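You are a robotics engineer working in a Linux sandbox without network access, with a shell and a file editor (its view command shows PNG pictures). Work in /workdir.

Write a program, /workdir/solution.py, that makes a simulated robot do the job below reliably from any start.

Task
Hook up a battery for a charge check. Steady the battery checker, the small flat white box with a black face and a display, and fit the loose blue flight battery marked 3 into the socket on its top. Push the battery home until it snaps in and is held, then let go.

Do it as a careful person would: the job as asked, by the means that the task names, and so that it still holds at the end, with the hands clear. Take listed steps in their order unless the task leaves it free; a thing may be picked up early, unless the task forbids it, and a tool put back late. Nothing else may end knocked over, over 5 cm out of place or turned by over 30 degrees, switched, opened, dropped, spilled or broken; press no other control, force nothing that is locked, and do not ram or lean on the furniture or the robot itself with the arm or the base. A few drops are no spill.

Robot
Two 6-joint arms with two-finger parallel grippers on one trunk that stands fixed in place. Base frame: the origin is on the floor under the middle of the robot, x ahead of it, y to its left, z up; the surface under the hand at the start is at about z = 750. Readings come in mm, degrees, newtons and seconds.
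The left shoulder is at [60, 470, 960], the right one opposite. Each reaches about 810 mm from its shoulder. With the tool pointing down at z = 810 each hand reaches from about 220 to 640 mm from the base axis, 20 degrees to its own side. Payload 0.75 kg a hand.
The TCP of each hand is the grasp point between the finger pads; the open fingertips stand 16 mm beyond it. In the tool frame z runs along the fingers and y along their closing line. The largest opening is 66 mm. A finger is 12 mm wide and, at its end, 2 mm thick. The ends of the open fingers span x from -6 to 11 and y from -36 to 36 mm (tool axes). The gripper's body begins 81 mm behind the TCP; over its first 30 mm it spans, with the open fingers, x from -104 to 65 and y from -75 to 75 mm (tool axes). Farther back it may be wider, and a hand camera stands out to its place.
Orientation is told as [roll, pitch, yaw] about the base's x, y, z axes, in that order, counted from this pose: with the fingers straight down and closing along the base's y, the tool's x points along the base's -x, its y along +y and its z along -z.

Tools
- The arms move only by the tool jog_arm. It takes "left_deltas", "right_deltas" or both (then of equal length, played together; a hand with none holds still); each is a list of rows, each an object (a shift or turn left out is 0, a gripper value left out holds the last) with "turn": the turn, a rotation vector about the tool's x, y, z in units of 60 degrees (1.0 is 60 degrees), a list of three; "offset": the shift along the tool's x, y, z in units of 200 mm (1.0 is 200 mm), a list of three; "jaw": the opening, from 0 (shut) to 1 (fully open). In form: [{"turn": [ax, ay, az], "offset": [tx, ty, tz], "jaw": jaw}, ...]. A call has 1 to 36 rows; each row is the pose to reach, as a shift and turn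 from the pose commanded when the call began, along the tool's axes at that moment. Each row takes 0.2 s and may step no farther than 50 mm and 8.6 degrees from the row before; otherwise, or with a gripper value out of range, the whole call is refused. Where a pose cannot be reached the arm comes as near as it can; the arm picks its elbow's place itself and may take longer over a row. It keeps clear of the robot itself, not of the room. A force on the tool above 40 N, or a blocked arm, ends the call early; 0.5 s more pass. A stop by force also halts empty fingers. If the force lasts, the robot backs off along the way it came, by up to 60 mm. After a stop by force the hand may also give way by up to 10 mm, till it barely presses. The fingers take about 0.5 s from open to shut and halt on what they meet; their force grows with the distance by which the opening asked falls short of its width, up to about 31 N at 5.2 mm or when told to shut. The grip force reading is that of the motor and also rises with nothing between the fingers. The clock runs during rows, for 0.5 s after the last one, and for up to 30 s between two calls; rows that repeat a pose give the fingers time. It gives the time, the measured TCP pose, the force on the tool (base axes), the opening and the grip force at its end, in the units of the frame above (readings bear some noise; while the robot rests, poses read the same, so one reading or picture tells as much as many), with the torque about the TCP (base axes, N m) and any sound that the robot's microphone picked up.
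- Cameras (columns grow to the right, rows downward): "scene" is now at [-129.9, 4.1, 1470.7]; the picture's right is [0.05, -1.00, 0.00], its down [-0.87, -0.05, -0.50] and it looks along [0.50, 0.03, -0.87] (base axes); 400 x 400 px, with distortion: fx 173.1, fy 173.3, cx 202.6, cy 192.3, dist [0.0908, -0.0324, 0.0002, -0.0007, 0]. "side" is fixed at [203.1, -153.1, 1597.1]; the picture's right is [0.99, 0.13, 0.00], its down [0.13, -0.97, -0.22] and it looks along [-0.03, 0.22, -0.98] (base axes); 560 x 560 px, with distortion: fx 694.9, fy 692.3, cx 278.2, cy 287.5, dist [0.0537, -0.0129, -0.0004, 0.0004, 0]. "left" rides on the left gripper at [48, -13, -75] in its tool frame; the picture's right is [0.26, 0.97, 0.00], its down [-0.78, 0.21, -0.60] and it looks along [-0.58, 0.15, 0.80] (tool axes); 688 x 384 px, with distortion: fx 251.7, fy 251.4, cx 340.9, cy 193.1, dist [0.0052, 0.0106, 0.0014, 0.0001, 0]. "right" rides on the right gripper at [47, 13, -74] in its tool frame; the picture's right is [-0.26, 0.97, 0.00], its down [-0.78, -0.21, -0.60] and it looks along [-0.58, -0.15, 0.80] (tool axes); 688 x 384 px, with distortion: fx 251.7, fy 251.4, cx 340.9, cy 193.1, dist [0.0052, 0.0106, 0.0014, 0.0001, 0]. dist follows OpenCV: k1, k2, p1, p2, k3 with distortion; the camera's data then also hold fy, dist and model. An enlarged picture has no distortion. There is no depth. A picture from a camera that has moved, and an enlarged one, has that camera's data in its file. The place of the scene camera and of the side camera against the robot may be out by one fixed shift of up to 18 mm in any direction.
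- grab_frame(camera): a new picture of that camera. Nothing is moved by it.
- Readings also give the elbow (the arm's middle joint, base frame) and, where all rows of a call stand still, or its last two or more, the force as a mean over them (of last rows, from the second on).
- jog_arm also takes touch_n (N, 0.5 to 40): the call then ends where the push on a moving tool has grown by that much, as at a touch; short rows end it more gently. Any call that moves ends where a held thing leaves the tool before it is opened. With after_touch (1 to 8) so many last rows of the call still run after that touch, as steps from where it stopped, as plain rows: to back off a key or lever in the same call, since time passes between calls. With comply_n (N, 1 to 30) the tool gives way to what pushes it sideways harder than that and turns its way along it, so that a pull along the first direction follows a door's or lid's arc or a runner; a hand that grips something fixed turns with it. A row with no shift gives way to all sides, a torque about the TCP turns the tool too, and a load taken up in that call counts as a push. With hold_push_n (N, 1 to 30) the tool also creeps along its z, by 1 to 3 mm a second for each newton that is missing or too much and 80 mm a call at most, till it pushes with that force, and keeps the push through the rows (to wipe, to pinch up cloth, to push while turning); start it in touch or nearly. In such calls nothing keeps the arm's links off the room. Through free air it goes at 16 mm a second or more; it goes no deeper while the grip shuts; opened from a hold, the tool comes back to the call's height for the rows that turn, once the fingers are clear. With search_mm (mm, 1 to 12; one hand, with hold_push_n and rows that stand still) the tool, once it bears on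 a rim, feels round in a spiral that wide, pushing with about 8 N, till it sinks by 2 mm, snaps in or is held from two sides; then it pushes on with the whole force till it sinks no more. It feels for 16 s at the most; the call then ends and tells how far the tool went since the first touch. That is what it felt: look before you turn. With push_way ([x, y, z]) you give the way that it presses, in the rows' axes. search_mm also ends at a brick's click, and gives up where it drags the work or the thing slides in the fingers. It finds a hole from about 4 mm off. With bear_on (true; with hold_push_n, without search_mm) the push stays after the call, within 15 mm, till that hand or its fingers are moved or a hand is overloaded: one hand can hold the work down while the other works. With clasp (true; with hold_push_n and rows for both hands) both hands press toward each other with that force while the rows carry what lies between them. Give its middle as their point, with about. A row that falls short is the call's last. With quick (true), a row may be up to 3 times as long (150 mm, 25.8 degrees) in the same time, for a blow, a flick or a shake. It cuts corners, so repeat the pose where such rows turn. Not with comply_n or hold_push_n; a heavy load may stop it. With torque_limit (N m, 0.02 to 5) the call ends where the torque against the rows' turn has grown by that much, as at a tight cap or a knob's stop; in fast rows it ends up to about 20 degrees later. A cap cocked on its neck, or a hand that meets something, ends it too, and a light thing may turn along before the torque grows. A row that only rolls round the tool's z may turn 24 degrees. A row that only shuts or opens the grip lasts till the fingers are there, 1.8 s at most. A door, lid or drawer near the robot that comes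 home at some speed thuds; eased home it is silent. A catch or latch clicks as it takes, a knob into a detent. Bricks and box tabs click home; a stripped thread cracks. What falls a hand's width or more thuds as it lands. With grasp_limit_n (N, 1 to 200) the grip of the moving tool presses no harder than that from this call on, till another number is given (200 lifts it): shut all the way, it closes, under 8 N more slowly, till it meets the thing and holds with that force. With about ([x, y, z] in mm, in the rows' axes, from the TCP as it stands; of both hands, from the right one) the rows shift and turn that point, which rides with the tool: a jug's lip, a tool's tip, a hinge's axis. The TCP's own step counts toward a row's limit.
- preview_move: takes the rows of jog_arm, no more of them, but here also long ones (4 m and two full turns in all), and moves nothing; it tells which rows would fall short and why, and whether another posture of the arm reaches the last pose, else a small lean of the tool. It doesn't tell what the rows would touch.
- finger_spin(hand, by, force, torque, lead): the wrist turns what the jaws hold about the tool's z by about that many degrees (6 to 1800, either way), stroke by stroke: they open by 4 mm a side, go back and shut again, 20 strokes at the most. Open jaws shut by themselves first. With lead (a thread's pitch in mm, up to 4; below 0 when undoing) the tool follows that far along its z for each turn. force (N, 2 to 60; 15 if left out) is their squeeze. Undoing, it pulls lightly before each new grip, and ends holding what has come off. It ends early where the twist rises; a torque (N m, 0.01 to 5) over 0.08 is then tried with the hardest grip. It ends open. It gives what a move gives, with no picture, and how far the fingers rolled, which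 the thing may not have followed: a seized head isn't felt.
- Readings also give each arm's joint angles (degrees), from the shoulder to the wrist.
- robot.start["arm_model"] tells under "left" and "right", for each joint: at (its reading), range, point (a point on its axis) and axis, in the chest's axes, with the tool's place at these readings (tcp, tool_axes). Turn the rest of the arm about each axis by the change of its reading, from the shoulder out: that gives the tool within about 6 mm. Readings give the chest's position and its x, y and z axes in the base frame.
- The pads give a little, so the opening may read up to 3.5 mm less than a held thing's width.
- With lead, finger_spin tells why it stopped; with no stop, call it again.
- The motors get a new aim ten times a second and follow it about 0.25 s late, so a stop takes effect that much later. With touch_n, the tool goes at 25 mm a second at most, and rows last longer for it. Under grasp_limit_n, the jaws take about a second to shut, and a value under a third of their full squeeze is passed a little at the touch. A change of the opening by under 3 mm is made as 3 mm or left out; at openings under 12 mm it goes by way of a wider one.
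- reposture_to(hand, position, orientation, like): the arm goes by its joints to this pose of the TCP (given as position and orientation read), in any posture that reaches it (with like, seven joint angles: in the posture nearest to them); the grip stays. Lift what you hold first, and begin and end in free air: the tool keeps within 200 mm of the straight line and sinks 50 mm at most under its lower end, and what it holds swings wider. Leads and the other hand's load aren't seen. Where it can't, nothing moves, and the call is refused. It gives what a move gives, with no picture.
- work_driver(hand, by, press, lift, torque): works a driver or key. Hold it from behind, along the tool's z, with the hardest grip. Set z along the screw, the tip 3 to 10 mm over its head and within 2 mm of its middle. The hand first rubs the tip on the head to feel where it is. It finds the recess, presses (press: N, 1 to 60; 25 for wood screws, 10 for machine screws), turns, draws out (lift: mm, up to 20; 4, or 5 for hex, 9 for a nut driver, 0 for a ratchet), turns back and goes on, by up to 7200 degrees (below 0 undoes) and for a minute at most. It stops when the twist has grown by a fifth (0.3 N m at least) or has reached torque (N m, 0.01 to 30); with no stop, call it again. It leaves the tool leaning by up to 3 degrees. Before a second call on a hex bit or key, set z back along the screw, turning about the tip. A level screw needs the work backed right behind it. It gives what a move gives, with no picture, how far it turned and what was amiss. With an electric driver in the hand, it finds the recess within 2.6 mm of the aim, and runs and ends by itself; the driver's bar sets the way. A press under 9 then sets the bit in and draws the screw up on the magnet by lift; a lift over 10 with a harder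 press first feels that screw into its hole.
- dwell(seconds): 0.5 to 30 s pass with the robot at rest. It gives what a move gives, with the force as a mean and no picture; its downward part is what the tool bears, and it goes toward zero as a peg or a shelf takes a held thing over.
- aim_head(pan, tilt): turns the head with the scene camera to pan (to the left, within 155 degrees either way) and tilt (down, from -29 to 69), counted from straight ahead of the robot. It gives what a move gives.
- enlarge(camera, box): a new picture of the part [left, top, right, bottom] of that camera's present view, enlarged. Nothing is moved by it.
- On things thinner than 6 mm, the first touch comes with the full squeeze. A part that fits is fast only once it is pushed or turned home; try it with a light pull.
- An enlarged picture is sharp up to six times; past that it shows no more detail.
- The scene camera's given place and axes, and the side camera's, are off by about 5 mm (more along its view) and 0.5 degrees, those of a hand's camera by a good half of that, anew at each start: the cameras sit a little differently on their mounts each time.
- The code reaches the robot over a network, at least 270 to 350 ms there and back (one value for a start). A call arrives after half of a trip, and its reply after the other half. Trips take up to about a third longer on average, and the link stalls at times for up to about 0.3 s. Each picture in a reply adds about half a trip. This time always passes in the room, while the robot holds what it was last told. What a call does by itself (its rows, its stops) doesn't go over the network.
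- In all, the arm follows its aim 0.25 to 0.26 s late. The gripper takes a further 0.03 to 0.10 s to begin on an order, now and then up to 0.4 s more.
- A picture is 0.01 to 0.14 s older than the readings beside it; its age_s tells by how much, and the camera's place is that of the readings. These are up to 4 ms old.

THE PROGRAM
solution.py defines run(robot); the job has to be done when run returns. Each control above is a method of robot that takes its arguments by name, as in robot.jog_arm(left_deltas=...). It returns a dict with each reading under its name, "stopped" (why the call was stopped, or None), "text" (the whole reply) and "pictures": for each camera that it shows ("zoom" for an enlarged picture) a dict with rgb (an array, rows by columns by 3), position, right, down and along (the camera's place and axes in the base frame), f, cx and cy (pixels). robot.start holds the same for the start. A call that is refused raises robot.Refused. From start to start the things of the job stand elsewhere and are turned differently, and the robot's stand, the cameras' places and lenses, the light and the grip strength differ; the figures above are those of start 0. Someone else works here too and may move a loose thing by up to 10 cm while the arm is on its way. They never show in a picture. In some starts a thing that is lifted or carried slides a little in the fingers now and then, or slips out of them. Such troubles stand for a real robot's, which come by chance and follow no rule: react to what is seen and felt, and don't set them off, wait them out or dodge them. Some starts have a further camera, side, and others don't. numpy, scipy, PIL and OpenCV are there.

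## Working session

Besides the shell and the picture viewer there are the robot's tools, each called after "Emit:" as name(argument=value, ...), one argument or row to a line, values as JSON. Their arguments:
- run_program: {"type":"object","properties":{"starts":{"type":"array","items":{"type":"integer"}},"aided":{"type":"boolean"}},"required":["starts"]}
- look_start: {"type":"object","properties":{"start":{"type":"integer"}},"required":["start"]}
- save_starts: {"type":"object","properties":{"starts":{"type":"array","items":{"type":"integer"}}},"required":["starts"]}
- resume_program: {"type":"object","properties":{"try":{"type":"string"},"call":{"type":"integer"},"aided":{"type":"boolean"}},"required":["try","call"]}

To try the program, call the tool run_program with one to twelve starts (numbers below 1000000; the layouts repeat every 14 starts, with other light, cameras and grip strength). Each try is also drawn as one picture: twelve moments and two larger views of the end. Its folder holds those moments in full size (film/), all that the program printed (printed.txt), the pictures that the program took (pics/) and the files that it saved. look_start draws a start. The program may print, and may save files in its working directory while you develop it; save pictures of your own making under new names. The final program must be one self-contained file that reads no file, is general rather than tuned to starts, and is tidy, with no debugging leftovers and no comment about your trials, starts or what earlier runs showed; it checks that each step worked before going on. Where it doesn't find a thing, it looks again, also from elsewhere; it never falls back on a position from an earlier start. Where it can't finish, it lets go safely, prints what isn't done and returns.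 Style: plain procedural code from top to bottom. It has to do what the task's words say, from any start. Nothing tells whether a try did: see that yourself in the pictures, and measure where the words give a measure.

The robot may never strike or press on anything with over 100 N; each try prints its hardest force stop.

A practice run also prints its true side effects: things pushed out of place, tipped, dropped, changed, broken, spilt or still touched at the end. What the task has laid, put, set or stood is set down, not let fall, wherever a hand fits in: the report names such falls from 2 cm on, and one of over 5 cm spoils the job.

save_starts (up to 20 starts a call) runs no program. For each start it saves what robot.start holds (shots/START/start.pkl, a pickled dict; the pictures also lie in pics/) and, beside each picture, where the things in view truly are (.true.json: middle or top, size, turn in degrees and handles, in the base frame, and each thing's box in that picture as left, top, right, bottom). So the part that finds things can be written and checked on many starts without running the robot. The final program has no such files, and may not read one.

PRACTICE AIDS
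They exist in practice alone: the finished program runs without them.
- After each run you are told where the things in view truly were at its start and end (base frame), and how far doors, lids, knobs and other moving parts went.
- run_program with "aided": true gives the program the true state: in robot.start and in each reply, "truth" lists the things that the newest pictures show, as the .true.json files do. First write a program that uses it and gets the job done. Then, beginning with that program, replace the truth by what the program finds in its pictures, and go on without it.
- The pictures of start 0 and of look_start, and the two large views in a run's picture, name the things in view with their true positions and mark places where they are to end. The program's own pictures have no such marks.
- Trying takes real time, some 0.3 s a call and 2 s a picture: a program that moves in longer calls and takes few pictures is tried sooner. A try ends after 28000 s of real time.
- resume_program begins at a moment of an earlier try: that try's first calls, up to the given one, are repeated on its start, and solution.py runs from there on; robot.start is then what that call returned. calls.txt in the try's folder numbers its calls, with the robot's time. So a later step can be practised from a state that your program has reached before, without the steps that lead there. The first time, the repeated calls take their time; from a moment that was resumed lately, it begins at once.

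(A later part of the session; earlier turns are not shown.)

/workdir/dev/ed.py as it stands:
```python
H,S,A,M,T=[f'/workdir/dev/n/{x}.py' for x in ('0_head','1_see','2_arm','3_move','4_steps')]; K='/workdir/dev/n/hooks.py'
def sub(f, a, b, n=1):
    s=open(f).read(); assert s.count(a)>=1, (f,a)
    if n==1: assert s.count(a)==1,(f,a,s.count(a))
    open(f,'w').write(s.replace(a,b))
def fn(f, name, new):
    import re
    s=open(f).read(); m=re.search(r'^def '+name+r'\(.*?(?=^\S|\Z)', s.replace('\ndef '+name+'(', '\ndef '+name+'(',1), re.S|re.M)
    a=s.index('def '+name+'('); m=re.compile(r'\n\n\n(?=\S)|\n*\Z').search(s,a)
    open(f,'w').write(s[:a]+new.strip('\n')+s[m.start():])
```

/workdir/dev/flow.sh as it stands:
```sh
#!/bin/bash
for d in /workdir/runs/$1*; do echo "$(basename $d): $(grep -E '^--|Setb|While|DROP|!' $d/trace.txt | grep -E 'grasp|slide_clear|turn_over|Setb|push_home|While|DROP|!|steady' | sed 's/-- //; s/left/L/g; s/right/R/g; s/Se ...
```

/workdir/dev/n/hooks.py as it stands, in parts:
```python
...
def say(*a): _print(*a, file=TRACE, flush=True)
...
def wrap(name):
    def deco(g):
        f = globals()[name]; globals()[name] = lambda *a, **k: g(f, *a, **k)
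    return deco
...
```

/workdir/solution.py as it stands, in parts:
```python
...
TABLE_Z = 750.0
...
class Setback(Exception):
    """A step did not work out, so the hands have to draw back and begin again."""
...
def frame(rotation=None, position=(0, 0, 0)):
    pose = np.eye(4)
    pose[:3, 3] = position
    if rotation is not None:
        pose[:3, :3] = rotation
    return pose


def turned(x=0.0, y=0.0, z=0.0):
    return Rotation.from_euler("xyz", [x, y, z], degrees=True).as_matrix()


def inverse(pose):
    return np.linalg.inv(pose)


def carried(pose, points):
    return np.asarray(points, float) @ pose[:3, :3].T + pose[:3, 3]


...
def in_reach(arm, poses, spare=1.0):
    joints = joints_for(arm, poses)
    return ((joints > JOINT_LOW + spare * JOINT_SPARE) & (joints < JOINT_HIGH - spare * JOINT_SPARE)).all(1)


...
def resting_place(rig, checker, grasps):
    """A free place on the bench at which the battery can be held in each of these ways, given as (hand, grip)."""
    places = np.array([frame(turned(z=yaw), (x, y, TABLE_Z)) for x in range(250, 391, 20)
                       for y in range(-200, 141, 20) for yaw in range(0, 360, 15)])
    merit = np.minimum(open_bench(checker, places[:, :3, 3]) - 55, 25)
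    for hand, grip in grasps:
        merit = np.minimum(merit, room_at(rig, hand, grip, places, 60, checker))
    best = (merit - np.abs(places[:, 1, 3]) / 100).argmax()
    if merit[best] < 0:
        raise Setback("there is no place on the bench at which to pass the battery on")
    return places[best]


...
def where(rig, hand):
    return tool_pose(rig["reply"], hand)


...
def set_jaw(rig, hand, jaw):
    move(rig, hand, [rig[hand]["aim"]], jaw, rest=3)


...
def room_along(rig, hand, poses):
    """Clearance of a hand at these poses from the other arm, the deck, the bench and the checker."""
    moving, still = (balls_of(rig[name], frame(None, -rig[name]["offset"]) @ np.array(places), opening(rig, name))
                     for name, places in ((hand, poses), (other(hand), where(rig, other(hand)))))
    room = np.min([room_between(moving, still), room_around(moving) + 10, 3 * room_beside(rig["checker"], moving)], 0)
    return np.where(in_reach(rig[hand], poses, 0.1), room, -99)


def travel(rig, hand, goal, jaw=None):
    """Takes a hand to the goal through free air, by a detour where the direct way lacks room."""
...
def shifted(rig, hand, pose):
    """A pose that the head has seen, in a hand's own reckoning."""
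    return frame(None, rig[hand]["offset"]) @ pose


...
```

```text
start 115: the program ran to its end; ended at 161 s after 88 calls; force stops 0; side effects: none; picture: runs/036_start115/film.png
truly, at the start (base frame, mm): battery checker middle [284.0, -10.0, 764.0], turned 76.0 degrees; white remote elevator stick middle [515.0, 230.0, 803.0], turned to 0.0 degrees (shut 0.0, open 22.0); white remote throttle stick middle [502.0, 319.0, 802.0], turned to -0.0 degrees (shut 0.0, open 32.0); white remote flight mode switch middle [490.0, 275.0, 787.0], slid to 4.0 (shut 0.0, open 8.0); white remote left steering trim button middle [495.0, 243.0, 786.0], slid to -0.0 (shut 0.0, open 1.0); white remote right steering trim button middle [496.0, 229.0, 786.0], slid to -0.0 (shut 0.0, open 1.0); white remote right turning trim button middle [489.0, 308.0, 786.0], slid to -0.0 (shut 0.0, open 1.0); white remote nose-up trim button middle [503.0, 253.0, 786.0], slid to -0.0 (shut 0.0, open 1.0); white remote left turning trim button middle [488.0, 321.0, 786.0], slid to -0.0 (shut 0.0, open 1.0); white remote power button middle [508.0, 276.0, 786.0], slid to -0.0 (shut 0.0, open 1.0); white remote nose-down trim button middle [516.0, 256.0, 786.0], slid to -0.0 (shut 0.0, open 1.0); white remote aileron gimbal middle [515.0, 230.0, 786.0], turned to 0.0 degrees (shut -22.0, open 22.0); white remote rudder gimbal middle [508.0, 319.0, 786.0], turned to 0.0 degrees (shut -22.0, open 22.0); remote control middle [488.0, 274.0, 768.0], turned -85.0 degrees; bench scale tare button middle [474.0, -155.0, 769.0], slid to -0.0 (shut 0.0, open 2.0); number 3 flight battery middle [300.0, 100.0, 754.0], turned -90.0 degrees
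truly, at the end (base frame, mm): battery checker middle [285.0, -10.0, 764.0], turned 76.0 degrees; white remote flight mode switch middle [490.0, 275.0, 787.0], slid to 4.0 (shut 0.0, open 8.0); white remote right turning trim button middle [489.0, 308.0, 786.0], slid to -0.0 (shut 0.0, open 1.0); white remote left turning trim button middle [488.0, 321.0, 786.0], slid to -0.0 (shut 0.0, open 1.0); white remote throttle stick middle [502.0, 319.0, 802.0], turned to -0.0 degrees (shut 0.0, open 32.0); white remote left steering trim button middle [495.0, 243.0, 786.0], slid to -0.0 (shut 0.0, open 1.0); white remote right steering trim button middle [496.0, 229.0, 786.0], slid to -0.0 (shut 0.0, open 1.0); remote control middle [488.0, 274.0, 768.0], turned -85.0 degrees; white remote power button middle [508.0, 276.0, 786.0], slid to -0.0 (shut 0.0, open 1.0); white remote elevator stick middle [515.0, 230.0, 803.0], turned to 0.0 degrees (shut 0.0, open 22.0); white remote rudder gimbal middle [508.0, 319.0, 786.0], turned to 0.0 degrees (shut -22.0, open 22.0); white remote aileron gimbal middle [515.0, 230.0, 786.0], turned to 0.0 degrees (shut -22.0, open 22.0); bench scale tare button middle [474.0, -155.0, 769.0], slid to -0.0 (shut 0.0, open 2.0); balsa sheet middle [540.0, -330.0, 753.0], turned -96.0 degrees; number 3 flight battery middle [294.0, 16.0, 775.0], turned 77.0 degrees; bench scale middle [560.0, -100.0, 759.0], turned -90.0 degrees
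truly, parts that move: white remote elevator stick turns from 0 (shut) to 22 (open) degrees: 0 at the start, 0 to 0 on the way, 0 at the end; white remote throttle stick turns from 0 (shut) to 32 (open) degrees: -0 at the start, -0 to -0 on the way, -0 at the end; white remote flight mode switch slides from 0 (shut) to 8 (open) mm: 4 at the start, 4 to 4 on the way, 4 at the end; white remote left steering trim button slides from 0 (shut) to 1 (open) mm: -0 at the start, -0 to -0 on the way, -0 at the end; white remote right steering trim button slides from 0 (shut) to 1 (open) mm: -0 at the start, -0 to -0 on the way, -0 at the end; white remote right turning trim button slides from 0 (shut) to 1 (open) mm: -0 at the start, -0 to -0 on the way, -0 at the end; white remote nose-up trim button slides from 0 (shut) to 1 (open) mm: -0 at the start, -0 to -0 on the way, -0 at the end; white remote left turning trim button slides from 0 (shut) to 1 (open) mm: -0 at the start, -0 to -0 on the way, -0 at the end
The battery is home and held, and the display shows its charge.
cpu 14

start 116: the program ran to its end; ended at 148 s after 78 calls; force stops 0; side effects: none; picture: runs/036_start116/film.png
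truly, at the start (base frame, mm): battery checker middle [276.0, -23.0, 764.0], turned 129.0 degrees; bench scale tare button middle [474.0, -105.0, 769.0], slid to -0.0 (shut 0.0, open 2.0); white remote elevator stick middle [515.0, 280.0, 803.0], turned to 0.0 degrees (shut 0.0, open 22.0); white remote flight mode switch middle [490.0, 325.0, 787.0], slid to 4.0 (shut 0.0, open 8.0); white remote aileron gimbal middle [515.0, 280.0, 786.0], turned to 0.0 degrees (shut -22.0, open 22.0); bench scale middle [560.0, -50.0, 759.0], turned -90.0 degrees; white remote power button middle [508.0, 326.0, 786.0], slid to -0.0 (shut 0.0, open 1.0); white remote throttle stick middle [502.0, 369.0, 802.0], turned to -0.0 degrees (shut 0.0, open 32.0); remote control middle [488.0, 324.0, 768.0], turned -85.0 degrees; number 3 flight battery middle [300.0, 150.0, 754.0], turned -90.0 degrees; white remote rudder gimbal middle [508.0, 369.0, 786.0], turned to 0.0 degrees (shut -22.0, open 22.0); balsa sheet middle [540.0, -280.0, 753.0], turned -96.0 degrees; balsa offcut middle [689.0, 6.0, 753.0], turned -98.0 degrees; starboard sport plane propeller middle [717.0, 228.0, 796.0], turned to -0.0 degrees (shut 0.0, open 360.0); port sport plane propeller middle [711.0, 100.0, 796.0], turned to -0.0 degrees (shut 0.0, open 360.0); spare wing panel middle [695.0, -280.0, 754.0], turned -90.0 degrees
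truly, at the end (base frame, mm): battery checker middle [278.0, -24.0, 764.0], turned 127.0 degrees; white remote flight mode switch middle [490.0, 325.0, 787.0], slid to 4.0 (shut 0.0, open 8.0); white remote elevator stick middle [515.0, 280.0, 803.0], turned to 0.0 degrees (shut 0.0, open 22.0); white remote throttle stick middle [502.0, 369.0, 802.0], turned to -0.0 degrees (shut 0.0, open 32.0); remote control middle [488.0, 324.0, 768.0], turned -85.0 degrees; white remote power button middle [508.0, 326.0, 786.0], slid to -0.0 (shut 0.0, open 1.0); white remote aileron gimbal middle [515.0, 280.0, 786.0], turned to 0.0 degrees (shut -22.0, open 22.0); white remote rudder gimbal middle [508.0, 369.0, 786.0], turned to 0.0 degrees (shut -22.0, open 22.0); bench scale tare button middle [474.0, -105.0, 769.0], slid to -0.0 (shut 0.0, open 2.0); balsa sheet middle [540.0, -280.0, 753.0], turned -96.0 degrees; plywood doubler middle [475.0, -480.0, 751.0], turned -79.0 degrees; number 3 flight battery middle [263.0, -1.0, 775.0], turned 129.0 degrees; bench scale middle [560.0, -50.0, 759.0], turned -90.0 degrees; sanding block middle [620.0, -450.0, 765.0], turned -10.0 degrees; foam offcut middle [474.0, -584.0, 753.0], turned -70.0 degrees; spare wing panel middle [695.0, -280.0, 754.0], turned -90.0 degrees
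truly, parts that move: bench scale tare button slides from 0 (shut) to 2 (open) mm: -0 at the start, -0 to -0 on the way, -0 at the end; white remote elevator stick turns from 0 (shut) to 22 (open) degrees: 0 at the start, 0 to 0 on the way, 0 at the end; white remote flight mode switch slides from 0 (shut) to 8 (open) mm: 4 at the start, 4 to 4 on the way, 4 at the end; white remote aileron gimbal turns from -22 (shut) to 22 (open) degrees: 0 at the start, 0 to 0 on the way, 0 at the end; white remote power button slides from 0 (shut) to 1 (open) mm: -0 at the start, -0 to -0 on the way, -0 at the end; white remote throttle stick turns from 0 (shut) to 32 (open) degrees: -0 at the start, -0 to -0 on the way, -0 at the end; white remote rudder gimbal turns from -22 (shut) to 22 (open) degrees: 0 at the start, 0 to 0 on the way, 0 at the end; starboard sport plane propeller turns from 0 (shut) to 360 (open) degrees: -0 at the start, -0 to -0 on the way, -0 at the end
The battery is home and held, and the display shows its charge.
cpu 17

start 145: the program ran to its end; ended at 306 s after 160 calls; force stops 0; side effects: none; picture: runs/036_start145/film.png
truly, at the start (base frame, mm): battery checker middle [277.0, -29.0, 764.0], turned -74.0 degrees; white remote elevator stick middle [515.0, 180.0, 803.0], turned to 0.0 degrees (shut 0.0, open 22.0); white remote flight mode switch middle [490.0, 226.0, 787.0], slid to 4.0 (shut 0.0, open 8.0); bench scale tare button middle [474.0, -205.0, 769.0], slid to -0.0 (shut 0.0, open 2.0); white remote aileron gimbal middle [515.0, 180.0, 786.0], turned to 0.0 degrees (shut -22.0, open 22.0); white remote power button middle [508.0, 226.0, 786.0], slid to -0.0 (shut 0.0, open 1.0); white remote throttle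 stick middle [502.0, 269.0, 802.0], turned to -0.0 degrees (shut 0.0, open 32.0); remote control middle [488.0, 224.0, 768.0], turned -85.0 degrees; white remote rudder gimbal middle [508.0, 270.0, 786.0], turned to 0.0 degrees (shut -22.0, open 22.0); number 3 flight battery middle [300.0, 50.0, 754.0], turned -90.0 degrees; bench scale middle [560.0, -150.0, 759.0], turned -90.0 degrees; balsa sheet middle [540.0, -380.0, 753.0], turned -96.0 degrees; balsa offcut middle [689.0, -94.0, 753.0], turned -98.0 degrees; starboard sport plane propeller middle [717.0, 128.0, 796.0], turned to -0.0 degrees (shut 0.0, open 360.0); port sport plane propeller middle [711.0, 0.0, 796.0], turned to -0.0 degrees (shut 0.0, open 360.0); thrust stand knob middle [759.0, -97.0, 784.0], turned to 0.0 degrees (shut 0.0, open 180.0)
truly, at the end (base frame, mm): battery checker middle [278.0, -28.0, 764.0], turned -73.0 degrees; white remote throttle stick middle [502.0, 269.0, 802.0], turned to -0.0 degrees (shut 0.0, open 32.0); white remote flight mode switch middle [490.0, 226.0, 787.0], slid to 4.0 (shut 0.0, open 8.0); white remote rudder gimbal middle [508.0, 270.0, 786.0], turned to 0.0 degrees (shut -22.0, open 22.0); remote control middle [488.0, 224.0, 768.0], turned -85.0 degrees; bench scale tare button middle [474.0, -205.0, 769.0], slid to -0.0 (shut 0.0, open 2.0); white remote power button middle [508.0, 226.0, 786.0], slid to -0.0 (shut 0.0, open 1.0); white remote elevator stick middle [515.0, 180.0, 803.0], turned to 0.0 degrees (shut 0.0, open 22.0); white remote aileron gimbal middle [515.0, 180.0, 786.0], turned to 0.0 degrees (shut -22.0, open 22.0); number 3 flight battery middle [285.0, -55.0, 775.0], turned -73.0 degrees; balsa sheet middle [540.0, -380.0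, 753.0], turned -96.0 degrees; bench scale middle [560.0, -150.0, 759.0], turned -90.0 degrees; plywood doubler middle [475.0, -580.0, 751.0], turned -79.0 degrees; instruction leaflet middle [558.0, 544.0, 750.0], its own corners [[458.0, 614.0, 750.0], [458.0, 474.0, 750.0], [658.0, 475.0, 750.0], [658.0, 615.0, 750.0]], 100% lying open; spare wing panel middle [695.0, -380.0, 754.0], turned -90.0 degrees; sanding block middle [620.0, -550.0, 765.0], turned -10.0 degrees
truly, parts that move: white remote elevator stick turns from 0 (shut) to 22 (open) degrees: 0 at the start, 0 to 0 on the way, 0 at the end; white remote flight mode switch slides from 0 (shut) to 8 (open) mm: 4 at the start, 4 to 4 on the way, 4 at the end; bench scale tare button slides from 0 (shut) to 2 (open) mm: -0 at the start, -0 to -0 on the way, -0 at the end; white remote aileron gimbal turns from -22 (shut) to 22 (open) degrees: 0 at the start, 0 to 0 on the way, 0 at the end; white remote power button slides from 0 (shut) to 1 (open) mm: -0 at the start, -0 to -0 on the way, -0 at the end; white remote throttle stick turns from 0 (shut) to 32 (open) degrees: -0 at the start, -0 to -0 on the way, -0 at the end; white remote rudder gimbal turns from -22 (shut) to 22 (open) degrees: 0 at the start, 0 to 0 on the way, 0 at the end; starboard sport plane propeller turns from 0 (shut) to 360 (open) degrees: -0 at the start, -0 to -0 on the way, -0 at the end
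The battery is home and held, and the display shows its charge.
cpu 39

start 118: the program ran to its end; ended at 161 s after 86 calls; force stops 0; side effects: none; picture: runs/036_start118/film.png
truly, at the start (base frame, mm): battery checker middle [285.0, -45.0, 764.0], turned -21.0 degrees; white remote elevator stick middle [515.0, 230.0, 803.0], turned to 0.0 degrees (shut 0.0, open 22.0); white remote right steering trim button middle [496.0, 229.0, 786.0], slid to -0.0 (shut 0.0, open 1.0); white remote left steering trim button middle [495.0, 243.0, 786.0], slid to -0.0 (shut 0.0, open 1.0); white remote flight mode switch middle [490.0, 275.0, 787.0], slid to 4.0 (shut 0.0, open 8.0); white remote nose-up trim button middle [503.0, 253.0, 786.0], slid to -0.0 (shut 0.0, open 1.0); white remote aileron gimbal middle [515.0, 230.0, 786.0], turned to 0.0 degrees (shut -22.0, open 22.0); white remote nose-down trim button middle [516.0, 256.0, 786.0], slid to -0.0 (shut 0.0, open 1.0); number 3 flight battery middle [300.0, 100.0, 754.0], turned -90.0 degrees; white remote power button middle [508.0, 276.0, 786.0], slid to -0.0 (shut 0.0, open 1.0); white remote throttle stick middle [502.0, 319.0, 802.0], turned to -0.0 degrees (shut 0.0, open 32.0); remote control middle [488.0, 274.0, 768.0], turned -85.0 degrees; white remote rudder gimbal middle [508.0, 319.0, 786.0], turned to 0.0 degrees (shut -22.0, open 22.0); bench scale tare button middle [474.0, -155.0, 769.0], slid to -0.0 (shut 0.0, open 2.0); bench scale middle [560.0, -100.0, 759.0], turned -90.0 degrees; balsa sheet middle [540.0, -330.0, 753.0], turned -96.0 degrees
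truly, at the end (base frame, mm): battery checker middle [286.0, -43.0, 764.0], turned -21.0 degrees; white remote flight mode switch middle [490.0, 275.0, 787.0], slid to 4.0 (shut 0.0, open 8.0); white remote throttle stick middle [502.0, 319.0, 802.0], turned to -0.0 degrees (shut 0.0, open 32.0); remote control middle [488.0, 274.0, 768.0], turned -85.0 degrees; white remote power button middle [508.0, 276.0, 786.0], slid to -0.0 (shut 0.0, open 1.0); white remote elevator stick middle [515.0, 230.0, 803.0], turned to 0.0 degrees (shut 0.0, open 22.0); white remote rudder gimbal middle [508.0, 319.0, 786.0], turned to 0.0 degrees (shut -22.0, open 22.0); white remote aileron gimbal middle [515.0, 230.0, 786.0], turned to 0.0 degrees (shut -22.0, open 22.0); bench scale tare button middle [474.0, -155.0, 769.0], slid to -0.0 (shut 0.0, open 2.0); number 3 flight battery middle [311.0, -55.0, 775.0], turned -22.0 degrees; balsa sheet middle [540.0, -330.0, 753.0], turned -96.0 degrees; plywood doubler middle [475.0, -530.0, 751.0], turned -79.0 degrees; bench scale middle [560.0, -100.0, 759.0], turned -90.0 degrees; spare wing panel middle [695.0, -330.0, 754.0], turned -90.0 degrees; sanding block middle [620.0, -500.0, 765.0], turned -10.0 degrees; foam offcut middle [474.0, -634.0, 753.0], turned -70.0 degrees
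truly, parts that move: white remote elevator stick turns from 0 (shut) to 22 (open) degrees: 0 at the start, 0 to 0 on the way, 0 at the end; white remote right steering trim button slides from 0 (shut) to 1 (open) mm: -0 at the start, -0 to -0 on the way, -0 at the end; white remote left steering trim button slides from 0 (shut) to 1 (open) mm: -0 at the start, -0 to -0 on the way, -0 at the end; white remote flight mode switch slides from 0 (shut) to 8 (open) mm: 4 at the start, 4 to 4 on the way, 4 at the end; white remote nose-up trim button slides from 0 (shut) to 1 (open) mm: -0 at the start, -0 to -0 on the way, -0 at the end; white remote aileron gimbal turns from -22 (shut) to 22 (open) degrees: 0 at the start, 0 to 0 on the way, 0 at the end; white remote nose-down trim button slides from 0 (shut) to 1 (open) mm: -0 at the start, -0 to -0 on the way, -0 at the end; white remote power button slides from 0 (shut) to 1 (open) mm: -0 at the start, -0 to -0 on the way, -0 at the end
The battery is home and held, and the display shows its charge.
cpu 14
```

```bash
cd /workdir; cat > /tmp/e.py <<'E'
exec(open('dev/ed.py').read())
sub(A,'''    best = (merit - np.abs(places[:, 1, 3]) / 100).argmax()
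''','''    best = np.where(merit < 0, -np.inf, merit - np.linalg.norm(places[:, :2, 3] - (290, 0), axis=1) / 30
                    - np.maximum(places[:, 0, 3] - 330, 0) / 4).argmax()
''')
E
python3 /tmp/e.py; cat > dev/n/drop2.py <<'E'
DROPS = []
@wrap('pick_up')
def _(f, rig, hand, *a):
    f(rig, hand, *a)
    if not DROPS:
        DROPS.append(1)
        rng = np.random.default_rng(int(abs(rig['robot'].start['left_position'][0] * 1000 + rig['robot'].start['right_position'][1] * 37)) + SEED)
        for _ in range(500):
            if MODE == 'clutter': at = (rng.uniform(*XS), rng.uniform(-130, 190), TABLE_Z + 45)
            else:
                a = rng.uniform(0, 6.28); at = carried(rig['checker'], (np.clip(90 * np.cos(a), -64, 64), np.clip(90 * np.sin(a), -52, 52), 45))
            goal = shifted(rig, hand, frame(turned(z=rng.uniform(0, 360)) @ turned(y=rng.uniform(-50, 50)), at)) @ inverse(rig['held'])
            if room_along(rig, hand, [goal]).min() > 15 and in_reach(rig[hand], goal)[0]: break
        say('DROP at', np.round(at))
        travel(rig, hand, goal); set_jaw(rig, hand, 60); rig['grasp'] = None
        raise Setback('dropped for the test')
E
(cat dev/n/[0-4]*.py dev/n/hooks.py; echo "SEED=3; MODE='clutter'; XS=(405,430)"; cat dev/n/drop2.py) > solution.py; python3 -m py_compile solution.py
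```

```text
(no output)
```

Emit:
run_program(
  starts=[120,122,123,124,128],
)

```text
start 120: the program ran to its end; ended at 244 s after 126 calls; force stops 0; side effects: none; picture: runs/037_start120/film.png
truly, at the start (base frame, mm): battery checker middle [264.0, -70.0, 764.0], turned 50.0 degrees; number 3 flight battery middle [350.0, 50.0, 754.0], turned -90.0 degrees; bench scale tare button middle [524.0, -205.0, 769.0], slid to -0.0 (shut 0.0, open 2.0); bench scale middle [610.0, -150.0, 759.0], turned -90.0 degrees; white remote elevator stick middle [565.0, 180.0, 803.0], turned to 0.0 degrees (shut 0.0, open 22.0); white remote aileron gimbal middle [565.0, 180.0, 786.0], turned to 0.0 degrees (shut -22.0, open 22.0); white remote power button middle [558.0, 226.0, 786.0], slid to -0.0 (shut 0.0, open 1.0); white remote throttle stick middle [552.0, 269.0, 802.0], turned to -0.0 degrees (shut 0.0, open 32.0); remote control middle [538.0, 224.0, 768.0], turned -85.0 degrees; white remote rudder gimbal middle [558.0, 270.0, 786.0], turned to 0.0 degrees (shut -22.0, open 22.0); balsa sheet middle [590.0, -380.0, 753.0], turned -96.0 degrees
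truly, at the end (base frame, mm): battery checker middle [268.0, -65.0, 764.0], turned 49.0 degrees; white remote throttle stick middle [552.0, 269.0, 802.0], turned to -0.0 degrees (shut 0.0, open 32.0); white remote rudder gimbal middle [558.0, 270.0, 786.0], turned to 0.0 degrees (shut -22.0, open 22.0); remote control middle [538.0, 224.0, 768.0], turned -85.0 degrees; white remote power button middle [558.0, 226.0, 786.0], slid to -0.0 (shut 0.0, open 1.0); white remote elevator stick middle [565.0, 180.0, 803.0], turned to 0.0 degrees (shut 0.0, open 22.0); number 3 flight battery middle [288.0, -45.0, 775.0], turned 49.0 degrees; white remote aileron gimbal middle [565.0, 180.0, 786.0], turned to 0.0 degrees (shut -22.0, open 22.0); balsa sheet middle [590.0, -380.0, 753.0], turned -96.0 degrees; bench scale middle [610.0, -150.0, 759.0], turned -90.0 degrees; plywood doubler middle [525.0, -580.0, 751.0], turned -79.0 degrees; instruction leaflet middle [608.0, 544.0, 750.0], its own corners [[508.0, 614.0, 750.0], [508.0, 474.0, 750.0], [708.0, 475.0, 750.0], [708.0, 615.0, 750.0]], 100% lying open; spare wing panel middle [745.0, -380.0, 754.0], turned -90.0 degrees
truly, parts that move: bench scale tare button slides from 0 (shut) to 2 (open) mm: -0 at the start, -0 to -0 on the way, -0 at the end; white remote elevator stick turns from 0 (shut) to 22 (open) degrees: 0 at the start, 0 to 0 on the way, 0 at the end; white remote aileron gimbal turns from -22 (shut) to 22 (open) degrees: 0 at the start, 0 to 0 on the way, 0 at the end; white remote power button slides from 0 (shut) to 1 (open) mm: -0 at the start, -0 to -0 on the way, -0 at the end; white remote throttle stick turns from 0 (shut) to 32 (open) degrees: -0 at the start, -0 to -0 on the way, -0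 at the end; white remote rudder gimbal turns from -22 (shut) to 22 (open) degrees: 0 at the start, 0 to 0 on the way, 0 at the end; white remote flight mode switch slides from 0 (shut) to 8 (open) mm: 4 at the start, 4 to 4 on the way, 4 at the end; white remote right steering trim button slides from 0 (shut) to 1 (open) mm: -0 at the start, -0 to -0 on the way, -0 at the end
Setback: dropped for the test
The battery is home and held, and the display shows its charge.
cpu 31

start 122: the program ran to its end; ended at 241 s after 125 calls; force stops 0; side effects: none; picture: runs/037_start122/film.png
truly, at the start (base frame, mm): battery checker middle [349.0, 19.0, 764.0], turned -152.0 degrees; bench scale tare button middle [474.0, -105.0, 769.0], slid to -0.0 (shut 0.0, open 2.0); number 3 flight battery middle [300.0, 150.0, 754.0], turned -90.0 degrees; white remote elevator stick middle [515.0, 280.0, 803.0], turned to 0.0 degrees (shut 0.0, open 22.0); white remote flight mode switch middle [490.0, 326.0, 787.0], slid to 4.0 (shut 0.0, open 8.0); white remote aileron gimbal middle [515.0, 280.0, 786.0], turned to 0.0 degrees (shut -22.0, open 22.0); white remote power button middle [508.0, 326.0, 786.0], slid to -0.0 (shut 0.0, open 1.0); white remote throttle stick middle [502.0, 369.0, 802.0], turned to -0.0 degrees (shut 0.0, open 32.0); white remote right turning trim button middle [489.0, 358.0, 786.0], slid to -0.0 (shut 0.0, open 1.0); bench scale middle [560.0, -50.0, 759.0], turned -90.0 degrees; remote control middle [488.0, 324.0, 768.0], turned -85.0 degrees; white remote rudder gimbal middle [508.0, 370.0, 786.0], turned to 0.0 degrees (shut -22.0, open 22.0); balsa sheet middle [540.0, -280.0, 753.0], turned -96.0 degrees; balsa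 offcut middle [689.0, 6.0, 753.0], turned -98.0 degrees; port sport plane propeller middle [711.0, 100.0, 796.0], turned to -0.0 degrees (shut 0.0, open 360.0); starboard sport plane propeller middle [717.0, 228.0, 796.0], turned to -0.0 degrees (shut 0.0, open 360.0)
truly, at the end (base frame, mm): battery checker middle [351.0, 19.0, 764.0], turned -154.0 degrees; white remote flight mode switch middle [490.0, 326.0, 787.0], slid to 4.0 (shut 0.0, open 8.0); white remote elevator stick middle [515.0, 280.0, 803.0], turned to 0.0 degrees (shut 0.0, open 22.0); white remote right turning trim button middle [489.0, 358.0, 786.0], slid to -0.0 (shut 0.0, open 1.0); remote control middle [488.0, 324.0, 768.0], turned -85.0 degrees; white remote throttle stick middle [502.0, 369.0, 802.0], turned to -0.0 degrees (shut 0.0, open 32.0); white remote aileron gimbal middle [515.0, 280.0, 786.0], turned to 0.0 degrees (shut -22.0, open 22.0); white remote power button middle [508.0, 326.0, 786.0], slid to -0.0 (shut 0.0, open 1.0); white remote rudder gimbal middle [508.0, 370.0, 786.0], turned to 0.0 degrees (shut -22.0, open 22.0); balsa sheet middle [540.0, -280.0, 753.0], turned -96.0 degrees; bench scale tare button middle [474.0, -105.0, 769.0], slid to -0.0 (shut 0.0, open 2.0); plywood doubler middle [475.0, -480.0, 751.0], turned -79.0 degrees; number 3 flight battery middle [325.0, 9.0, 775.0], turned -153.0 degrees; balsa offcut middle [615.0, -395.0, 753.0], turned -15.0 degrees; bench scale middle [560.0, -50.0, 759.0], turned -90.0 degrees; sanding block middle [620.0, -450.0, 765.0], turned -10.0 degrees
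truly, parts that move: bench scale tare button slides from 0 (shut) to 2 (open) mm: -0 at the start, -0 to -0 on the way, -0 at the end; white remote elevator stick turns from 0 (shut) to 22 (open) degrees: 0 at the start, 0 to 0 on the way, 0 at the end; white remote flight mode switch slides from 0 (shut) to 8 (open) mm: 4 at the start, 4 to 4 on the way, 4 at the end; white remote aileron gimbal turns from -22 (shut) to 22 (open) degrees: 0 at the start, 0 to 0 on the way, 0 at the end; white remote power button slides from 0 (shut) to 1 (open) mm: -0 at the start, -0 to -0 on the way, -0 at the end; white remote throttle stick turns from 0 (shut) to 32 (open) degrees: -0 at the start, -0 to -0 on the way, -0 at the end; white remote right turning trim button slides from 0 (shut) to 1 (open) mm: -0 at the start, -0 to -0 on the way, -0 at the end; white remote rudder gimbal turns from -22 (shut) to 22 (open) degrees: 0 at the start, 0 to 0 on the way, 0 at the end
Setback: dropped for the test
The battery is home and held, and the display shows its charge.
cpu 24

start 123: the program ran to its end; ended at 649 s after 300 calls; force stops 0; side effects: bench remote was pushed out of place; picture: runs/037_start123/film.png
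truly, at the start (base frame, mm): battery checker middle [370.0, -35.0, 764.0], turned 158.0 degrees; bench scale tare button middle [474.0, -205.0, 769.0], slid to -0.0 (shut 0.0, open 2.0); bench scale middle [560.0, -150.0, 759.0], turned -90.0 degrees; number 3 flight battery middle [300.0, 50.0, 754.0], turned -90.0 degrees; white remote elevator stick middle [515.0, 180.0, 803.0], turned to 0.0 degrees (shut 0.0, open 22.0); white remote right steering trim button middle [496.0, 179.0, 786.0], slid to -0.0 (shut 0.0, open 1.0); white remote left steering trim button middle [495.0, 193.0, 786.0], slid to -0.0 (shut 0.0, open 1.0); white remote flight mode switch middle [490.0, 225.0, 787.0], slid to 4.0 (shut 0.0, open 8.0); white remote nose-up trim button middle [503.0, 203.0, 786.0], slid to -0.0 (shut 0.0, open 1.0); white remote aileron gimbal middle [515.0, 180.0, 786.0], turned to 0.0 degrees (shut -22.0, open 22.0); white remote nose-down trim button middle [516.0, 206.0, 786.0], slid to -0.0 (shut 0.0, open 1.0); white remote power button middle [508.0, 226.0, 786.0], slid to -0.0 (shut 0.0, open 1.0); white remote throttle stick middle [502.0, 269.0, 802.0], turned to -0.0 degrees (shut 0.0, open 32.0); remote control middle [488.0, 224.0, 768.0], turned -85.0 degrees; white remote rudder gimbal middle [508.0, 269.0, 786.0], turned to 0.0 degrees (shut -22.0, open 22.0); balsa sheet middle [540.0, -380.0, 753.0], turned -96.0 degrees
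truly, at the end (base frame, mm): battery checker middle [367.0, -28.0, 764.0], turned 151.0 degrees; white remote flight mode switch middle [482.0, 245.0, 786.0], slid to 4.0 (shut 0.0, open 8.0); white remote elevator stick middle [481.0, 192.0, 803.0], turned to 0.0 degrees (shut 0.0, open 22.0); white remote aileron gimbal middle [481.0, 192.0, 786.0], turned to -0.0 degrees (shut -22.0, open 22.0); white remote power button middle [498.0, 236.0, 786.0], slid to -0.0 (shut 0.0, open 1.0); white remote throttle stick middle [515.0, 276.0, 802.0], turned to -0.0 degrees (shut 0.0, open 32.0); remote control middle [480.0, 245.0, 767.0], turned -116.0 degrees; bench scale tare button middle [471.0, -204.0, 769.0], slid to -0.0 (shut 0.0, open 2.0); white remote rudder gimbal middle [520.0, 273.0, 786.0], turned to -0.0 degrees (shut -22.0, open 22.0); balsa sheet middle [540.0, -380.0, 753.0], turned -96.0 degrees; number 3 flight battery middle [343.0, -13.0, 775.0], turned 152.0 degrees; bench scale middle [559.0, -152.0, 759.0], turned -92.0 degrees; plywood doubler middle [475.0, -580.0, 751.0], turned -79.0 degrees; instruction leaflet middle [558.0, 544.0, 750.0], its own corners [[458.0, 614.0, 750.0], [458.0, 474.0, 750.0], [658.0, 474.0, 750.0], [658.0, 614.0, 750.0]], 100% lying open; port propeller middle [613.0, 516.0, 795.0], turned to 0.0 degrees (shut 0.0, open 360.0); spare wing panel middle [695.0, -380.0, 754.0], turned -90.0 degrees
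truly, parts that move: bench scale tare button slides from 0 (shut) to 2 (open) mm: -0 at the start, -0 to -0 on the way, -0 at the end; white remote elevator stick turns from 0 (shut) to 22 (open) degrees: 0 at the start, 0 to 0 on the way, 0 at the end; white remote right steering trim button slides from 0 (shut) to 1 (open) mm: -0 at the start, -0 to -0 on the way, -0 at the end; white remote left steering trim button slides from 0 (shut) to 1 (open) mm: -0 at the start, -0 to -0 on the way, -0 at the end; white remote flight mode switch slides from 0 (shut) to 8 (open) mm: 4 at the start, 4 to 4 on the way, 4 at the end; white remote nose-up trim button slides from 0 (shut) to 1 (open) mm: -0 at the start, -0 to -0 on the way, -0 at the end; white remote aileron gimbal turns from -22 (shut) to 22 (open) degrees: 0 at the start, 0 to 0 on the way, -0 at the end; white remote nose-down trim button slides from 0 (shut) to 1 (open) mm: -0 at the start, -0 to -0 on the way, -0 at the end
Setback: dropped for the test
Setback: the fingers have not shut on the battery
The battery is home and held, and the display shows its charge.
cpu 157

start 124: the program ran to its end; ended at 247 s after 130 calls; force stops 0; side effects: none; picture: runs/037_start124/film.png
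truly, at the start (base frame, mm): battery checker middle [299.0, -69.0, 764.0], turned 161.0 degrees; white remote elevator stick middle [515.0, 280.0, 803.0], turned to 0.0 degrees (shut 0.0, open 22.0); number 3 flight battery middle [300.0, 150.0, 754.0], turned -90.0 degrees; white remote aileron gimbal middle [515.0, 280.0, 786.0], turned to 0.0 degrees (shut -22.0, open 22.0); white remote flight mode switch middle [490.0, 325.0, 787.0], slid to 4.0 (shut 0.0, open 8.0); bench scale tare button middle [474.0, -105.0, 769.0], slid to -0.0 (shut 0.0, open 2.0); white remote power button middle [508.0, 326.0, 786.0], slid to -0.0 (shut 0.0, open 1.0); white remote throttle stick middle [502.0, 369.0, 802.0], turned to -0.0 degrees (shut 0.0, open 32.0); remote control middle [488.0, 324.0, 768.0], turned -85.0 degrees; white remote rudder gimbal middle [508.0, 369.0, 786.0], turned to 0.0 degrees (shut -22.0, open 22.0); bench scale middle [560.0, -50.0, 759.0], turned -90.0 degrees; balsa sheet middle [540.0, -280.0, 753.0], turned -96.0 degrees; starboard sport plane propeller middle [717.0, 228.0, 796.0], turned to -0.0 degrees (shut 0.0, open 360.0); port sport plane propeller middle [711.0, 100.0, 796.0], turned to -0.0 degrees (shut 0.0, open 360.0)
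truly, at the end (base frame, mm): battery checker middle [299.0, -69.0, 764.0], turned 161.0 degrees; white remote flight mode switch middle [490.0, 325.0, 787.0], slid to 4.0 (shut 0.0, open 8.0); white remote elevator stick middle [515.0, 280.0, 803.0], turned to 0.0 degrees (shut 0.0, open 22.0); white remote throttle stick middle [502.0, 369.0, 802.0], turned to -0.0 degrees (shut 0.0, open 32.0); remote control middle [488.0, 324.0, 768.0], turned -85.0 degrees; white remote power button middle [508.0, 326.0, 786.0], slid to -0.0 (shut 0.0, open 1.0); white remote aileron gimbal middle [515.0, 280.0, 786.0], turned to 0.0 degrees (shut -22.0, open 22.0); white remote rudder gimbal middle [508.0, 369.0, 786.0], turned to 0.0 degrees (shut -22.0, open 22.0); balsa sheet middle [540.0, -280.0, 753.0], turned -96.0 degrees; number 3 flight battery middle [273.0, -58.0, 775.0], turned 161.0 degrees; bench scale tare button middle [474.0, -105.0, 769.0], slid to -0.0 (shut 0.0, open 2.0); plywood doubler middle [475.0, -480.0, 751.0], turned -79.0 degrees; bench scale middle [560.0, -50.0, 759.0], turned -90.0 degrees; sanding block middle [620.0, -450.0, 765.0], turned -10.0 degrees; foam offcut middle [474.0, -584.0, 753.0], turned -70.0 degrees; spare wing panel middle [695.0, -280.0, 754.0], turned -90.0 degrees
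truly, parts that move: white remote elevator stick turns from 0 (shut) to 22 (open) degrees: 0 at the start, 0 to 0 on the way, 0 at the end; white remote aileron gimbal turns from -22 (shut) to 22 (open) degrees: 0 at the start, 0 to 0 on the way, 0 at the end; white remote flight mode switch slides from 0 (shut) to 8 (open) mm: 4 at the start, 4 to 4 on the way, 4 at the end; bench scale tare button slides from 0 (shut) to 2 (open) mm: -0 at the start, -0 to -0 on the way, -0 at the end; white remote power button slides from 0 (shut) to 1 (open) mm: -0 at the start, -0 to -0 on the way, -0 at the end; white remote throttle stick turns from 0 (shut) to 32 (open) degrees: -0 at the start, -0 to -0 on the way, -0 at the end; white remote rudder gimbal turns from -22 (shut) to 22 (open) degrees: 0 at the start, 0 to 0 on the way, 0 at the end; starboard sport plane propeller turns from 0 (shut) to 360 (open) degrees: -0 at the start, -0 to -0 on the way, -0 at the end
Setback: dropped for the test
The battery is home and held, and the display shows its charge.
cpu 21

start 128: the program ran to its end; ended at 570 s after 296 calls; force stops 0; side effects: none; picture: runs/037_start128/film.png
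truly, at the start (base frame, mm): battery checker middle [292.0, -45.0, 764.0], turned 5.0 degrees; bench scale tare button middle [474.0, -205.0, 769.0], slid to -0.0 (shut 0.0, open 2.0); bench scale middle [560.0, -150.0, 759.0], turned -90.0 degrees; number 3 flight battery middle [300.0, 50.0, 754.0], turned -90.0 degrees; white remote elevator stick middle [515.0, 180.0, 803.0], turned to 0.0 degrees (shut 0.0, open 22.0); white remote aileron gimbal middle [515.0, 180.0, 786.0], turned to 0.0 degrees (shut -22.0, open 22.0); white remote throttle stick middle [502.0, 269.0, 802.0], turned to -0.0 degrees (shut 0.0, open 32.0); white remote power button middle [508.0, 226.0, 786.0], slid to -0.0 (shut 0.0, open 1.0); remote control middle [488.0, 224.0, 768.0], turned -85.0 degrees; white remote rudder gimbal middle [508.0, 270.0, 786.0], turned to 0.0 degrees (shut -22.0, open 22.0); balsa sheet middle [540.0, -380.0, 753.0], turned -96.0 degrees; balsa offcut middle [689.0, -94.0, 753.0], turned -98.0 degrees; port sport plane propeller middle [711.0, 0.0, 796.0], turned to -0.0 degrees (shut 0.0, open 360.0); thrust stand knob middle [759.0, -97.0, 784.0], turned to 0.0 degrees (shut 0.0, open 180.0); thrust stand switch middle [759.0, -205.0, 780.0], slid to 0.0 (shut 0.0, open 10.0); spare wing panel middle [695.0, -380.0, 754.0], turned -90.0 degrees
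truly, at the end (base frame, mm): battery checker middle [292.0, -46.0, 764.0], turned 5.0 degrees; white remote throttle stick middle [502.0, 269.0, 802.0], turned to -0.0 degrees (shut 0.0, open 32.0); bench scale tare button middle [474.0, -205.0, 769.0], slid to -0.0 (shut 0.0, open 2.0); white remote rudder gimbal middle [508.0, 270.0, 786.0], turned to 0.0 degrees (shut -22.0, open 22.0); remote control middle [488.0, 224.0, 768.0], turned -85.0 degrees; white remote power button middle [508.0, 226.0, 786.0], slid to -0.0 (shut 0.0, open 1.0); white remote elevator stick middle [515.0, 180.0, 803.0], turned to 0.0 degrees (shut 0.0, open 22.0); white remote aileron gimbal middle [515.0, 180.0, 786.0], turned to 0.0 degrees (shut -22.0, open 22.0); number 3 flight battery middle [320.0, -45.0, 775.0], turned 5.0 degrees; balsa sheet middle [540.0, -380.0, 753.0], turned -96.0 degrees; bench scale middle [560.0, -150.0, 759.0], turned -90.0 degrees; plywood doubler middle [475.0, -580.0, 751.0], turned -79.0 degrees; instruction leaflet middle [558.0, 544.0, 750.0], its own corners [[458.0, 614.0, 750.0], [458.0, 474.0, 750.0], [658.0, 475.0, 750.0], [658.0, 615.0, 750.0]], 100% lying open; port propeller middle [613.0, 516.0, 795.0], turned to 0.0 degrees (shut 0.0, open 360.0); spare wing panel middle [695.0, -380.0, 754.0], turned -90.0 degrees; sanding block middle [620.0, -550.0, 765.0], turned -10.0 degrees
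truly, parts that move: bench scale tare button slides from 0 (shut) to 2 (open) mm: -0 at the start, -0 to -0 on the way, -0 at the end; white remote elevator stick turns from 0 (shut) to 22 (open) degrees: 0 at the start, 0 to 0 on the way, 0 at the end; white remote aileron gimbal turns from -22 (shut) to 22 (open) degrees: 0 at the start, 0 to 0 on the way, 0 at the end; white remote throttle stick turns from 0 (shut) to 32 (open) degrees: -0 at the start, -0 to -0 on the way, -0 at the end; white remote power button slides from 0 (shut) to 1 (open) mm: -0 at the start, -0 to -0 on the way, -0 at the end; white remote rudder gimbal turns from -22 (shut) to 22 (open) degrees: 0 at the start, 0 to 0 on the way, 0 at the end; port sport plane propeller turns from 0 (shut) to 360 (open) degrees: -0 at the start, -0 to -0 on the way, -0 at the end; thrust stand knob turns from 0 (shut) to 180 (open) degrees: 0 at the start, 0 to 0 on the way, 0 at the end
Setback: dropped for the test
The battery is home and held, and the display shows its charge.
cpu 88
```

```bash
cd /workdir; dev/flow.sh 037; grep -E "^--|Setb|touch|DROP|scene C| (left|right) B" runs/037_start123/trace.txt | awk '!/raise_to|carry_on|draw_back/' | sed -E 's/ +/ /g' | cut -c1-130 | awk '/^[0-9]/{if(p++>0)next} !/^[0-9]/{p=0} {print}' | sed -n 6,42p
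```

```text
037_start120: grasp c13 L (90, 0)|DROP at [428. 122. 795.]|Setback: dropped for the test|grasp c49 L (90, 0)|steady c78 R|push_home c103| ! 107 ['heard: snap']|
037_start122: grasp c5 L (90, -24)|DROP at [ 414. -127. 795.]|Setback: dropped for the test|grasp c41 R (90, 12)|steady c67 L|push_home c96| ! 102 ['heard: snap']| ! 104 ['heard: pop']| ! 105 ['heard: snap']|
037_start123: grasp c5 L (-90, 0)|DROP at [415. -47. 795.]|Setback: dropped for the test|slide_clear c51|slide_clear c81|grasp c111 R (-90, -24)|SB fingers have not shut on the battery|slide_clear c153|grasp c210 L (90, -34)|steady c247 R|push_home c280| ! 286 ['heard: snap']|
037_start124: grasp c6 L (-90, 0)|DROP at [421. 57. 795.]|Setback: dropped for the test|grasp c44 L (-90, 12)|steady c72 R|push_home c99| ! 113 ['heard: snap']|
037_start128: grasp c13 L (-90, -24)|DROP at [414. 45. 795.]|Setback: dropped for the test|turn_over c58|grasp c58 L (0, 18)|turn_over c116|grasp c116 L (180, 38)|turn_over c170|grasp c170 L (0, 0)|grasp c221 L (-90, -24)|steady c249 R|push_home c273| ! 279 ['heard: snap']|
DROP at [415. -47. 795.]
Setback: dropped for the test
10 c42 t88 scene C0.92 [373.4 -28.8 749.6] [ -0.5 0.2 158.1]
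-- slide_clear c51
20 c53 t116 right B0.91 [441. -75.5 759. ] [ 29.6 -0.9 -131.5] tip [-10.7 31.1 55.9]
touch right [15.1 12.8 11.9 11.8 11.6 11.5] Fz [ 4 6 6 9 12 15]
23 c72 t154 scene C0.92 [364.3 -25.7 750.4] [ -0.5 0.1 151.3]
-- slide_clear c81
33 c84 t184 right B0.93 [432.3 -79.6 748.6] [ 0. 1.3 -140.1] tip [-6.3 -4.9 84.7]
touch right [ 7.8 5.7 1.8 -1.1 -2. -2.1 -2.1 -2.1] Fz [ 5 5 6 5 7 10 12 13]
36 c104 t220 scene C0.92 [364.5 -25.7 751.2] [ -0.5 0.1 151.3]
-- grasp c111 right (-90, -24)
44 c114 t245 right B0.97 [422.9 -94.7 745.2] [ 0.8 -1.1 -142.1] tip [-11. -7.8 73.1]
touch right [8.6 4.6 2.2 2.1 2. 1.9] Fz [ 5 6 4 8 12 12]
47 c126 t262 right B0.82 [419.9 -90.7 744.5] [ 1.1 -0.4 -141.1] tip [ 0.3 -3.1 4.4]
Setback: the fingers have not shut on the battery
50 c143 t295 scene C0.93 [364.6 -25.7 751. ] [ -0.5 0.1 151.3]
-- slide_clear c153
61 c156 t326 right B0.77 [ 415.9 -102.6 753. ] [ 2.4 0.5 -146. ] tip [ 5.1 -1.4 68.4]
touch right [ 8.1 6.3 4.1 0.5 -1.5 -3.9 -6.1 -6.3 -6.3 -6.4] Fz [ 5 5 6 4 5 5 6 9 12 15]
64 c179 t369 scene C0.93 [364.4 -25.7 751.4] [ -0.5 0.1 151.3]
-- grasp c210 left (90, -34)
91 c212 t485 left B1.00 [ 401.9 -127.9 748.4] [ -1.1 -1. -147.6] tip [-4.9 -7.4 70.8]
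touch left [ 8.9 8. 4.1 -0.9 -1.2 -1.1 -1.1] Fz [ 5 4 5 7 8 8 11]
94 c225 t503 left B0.78 [ 403.2 -129.6 747.7] [ -1.2 -0.2 -147.6] tip [ 0.8 -1.1 2.5]
-- steady c247 right
touch right [ 8.5 6.4 4.1 1.5 -0.7 -3.2 -4.1 -4.3 -4.4 -4.6] Fz [ 5 6 6 6 6 5 9 11 11 16]
-- bring_over c266
-- lay c269
-- push_home c280
```

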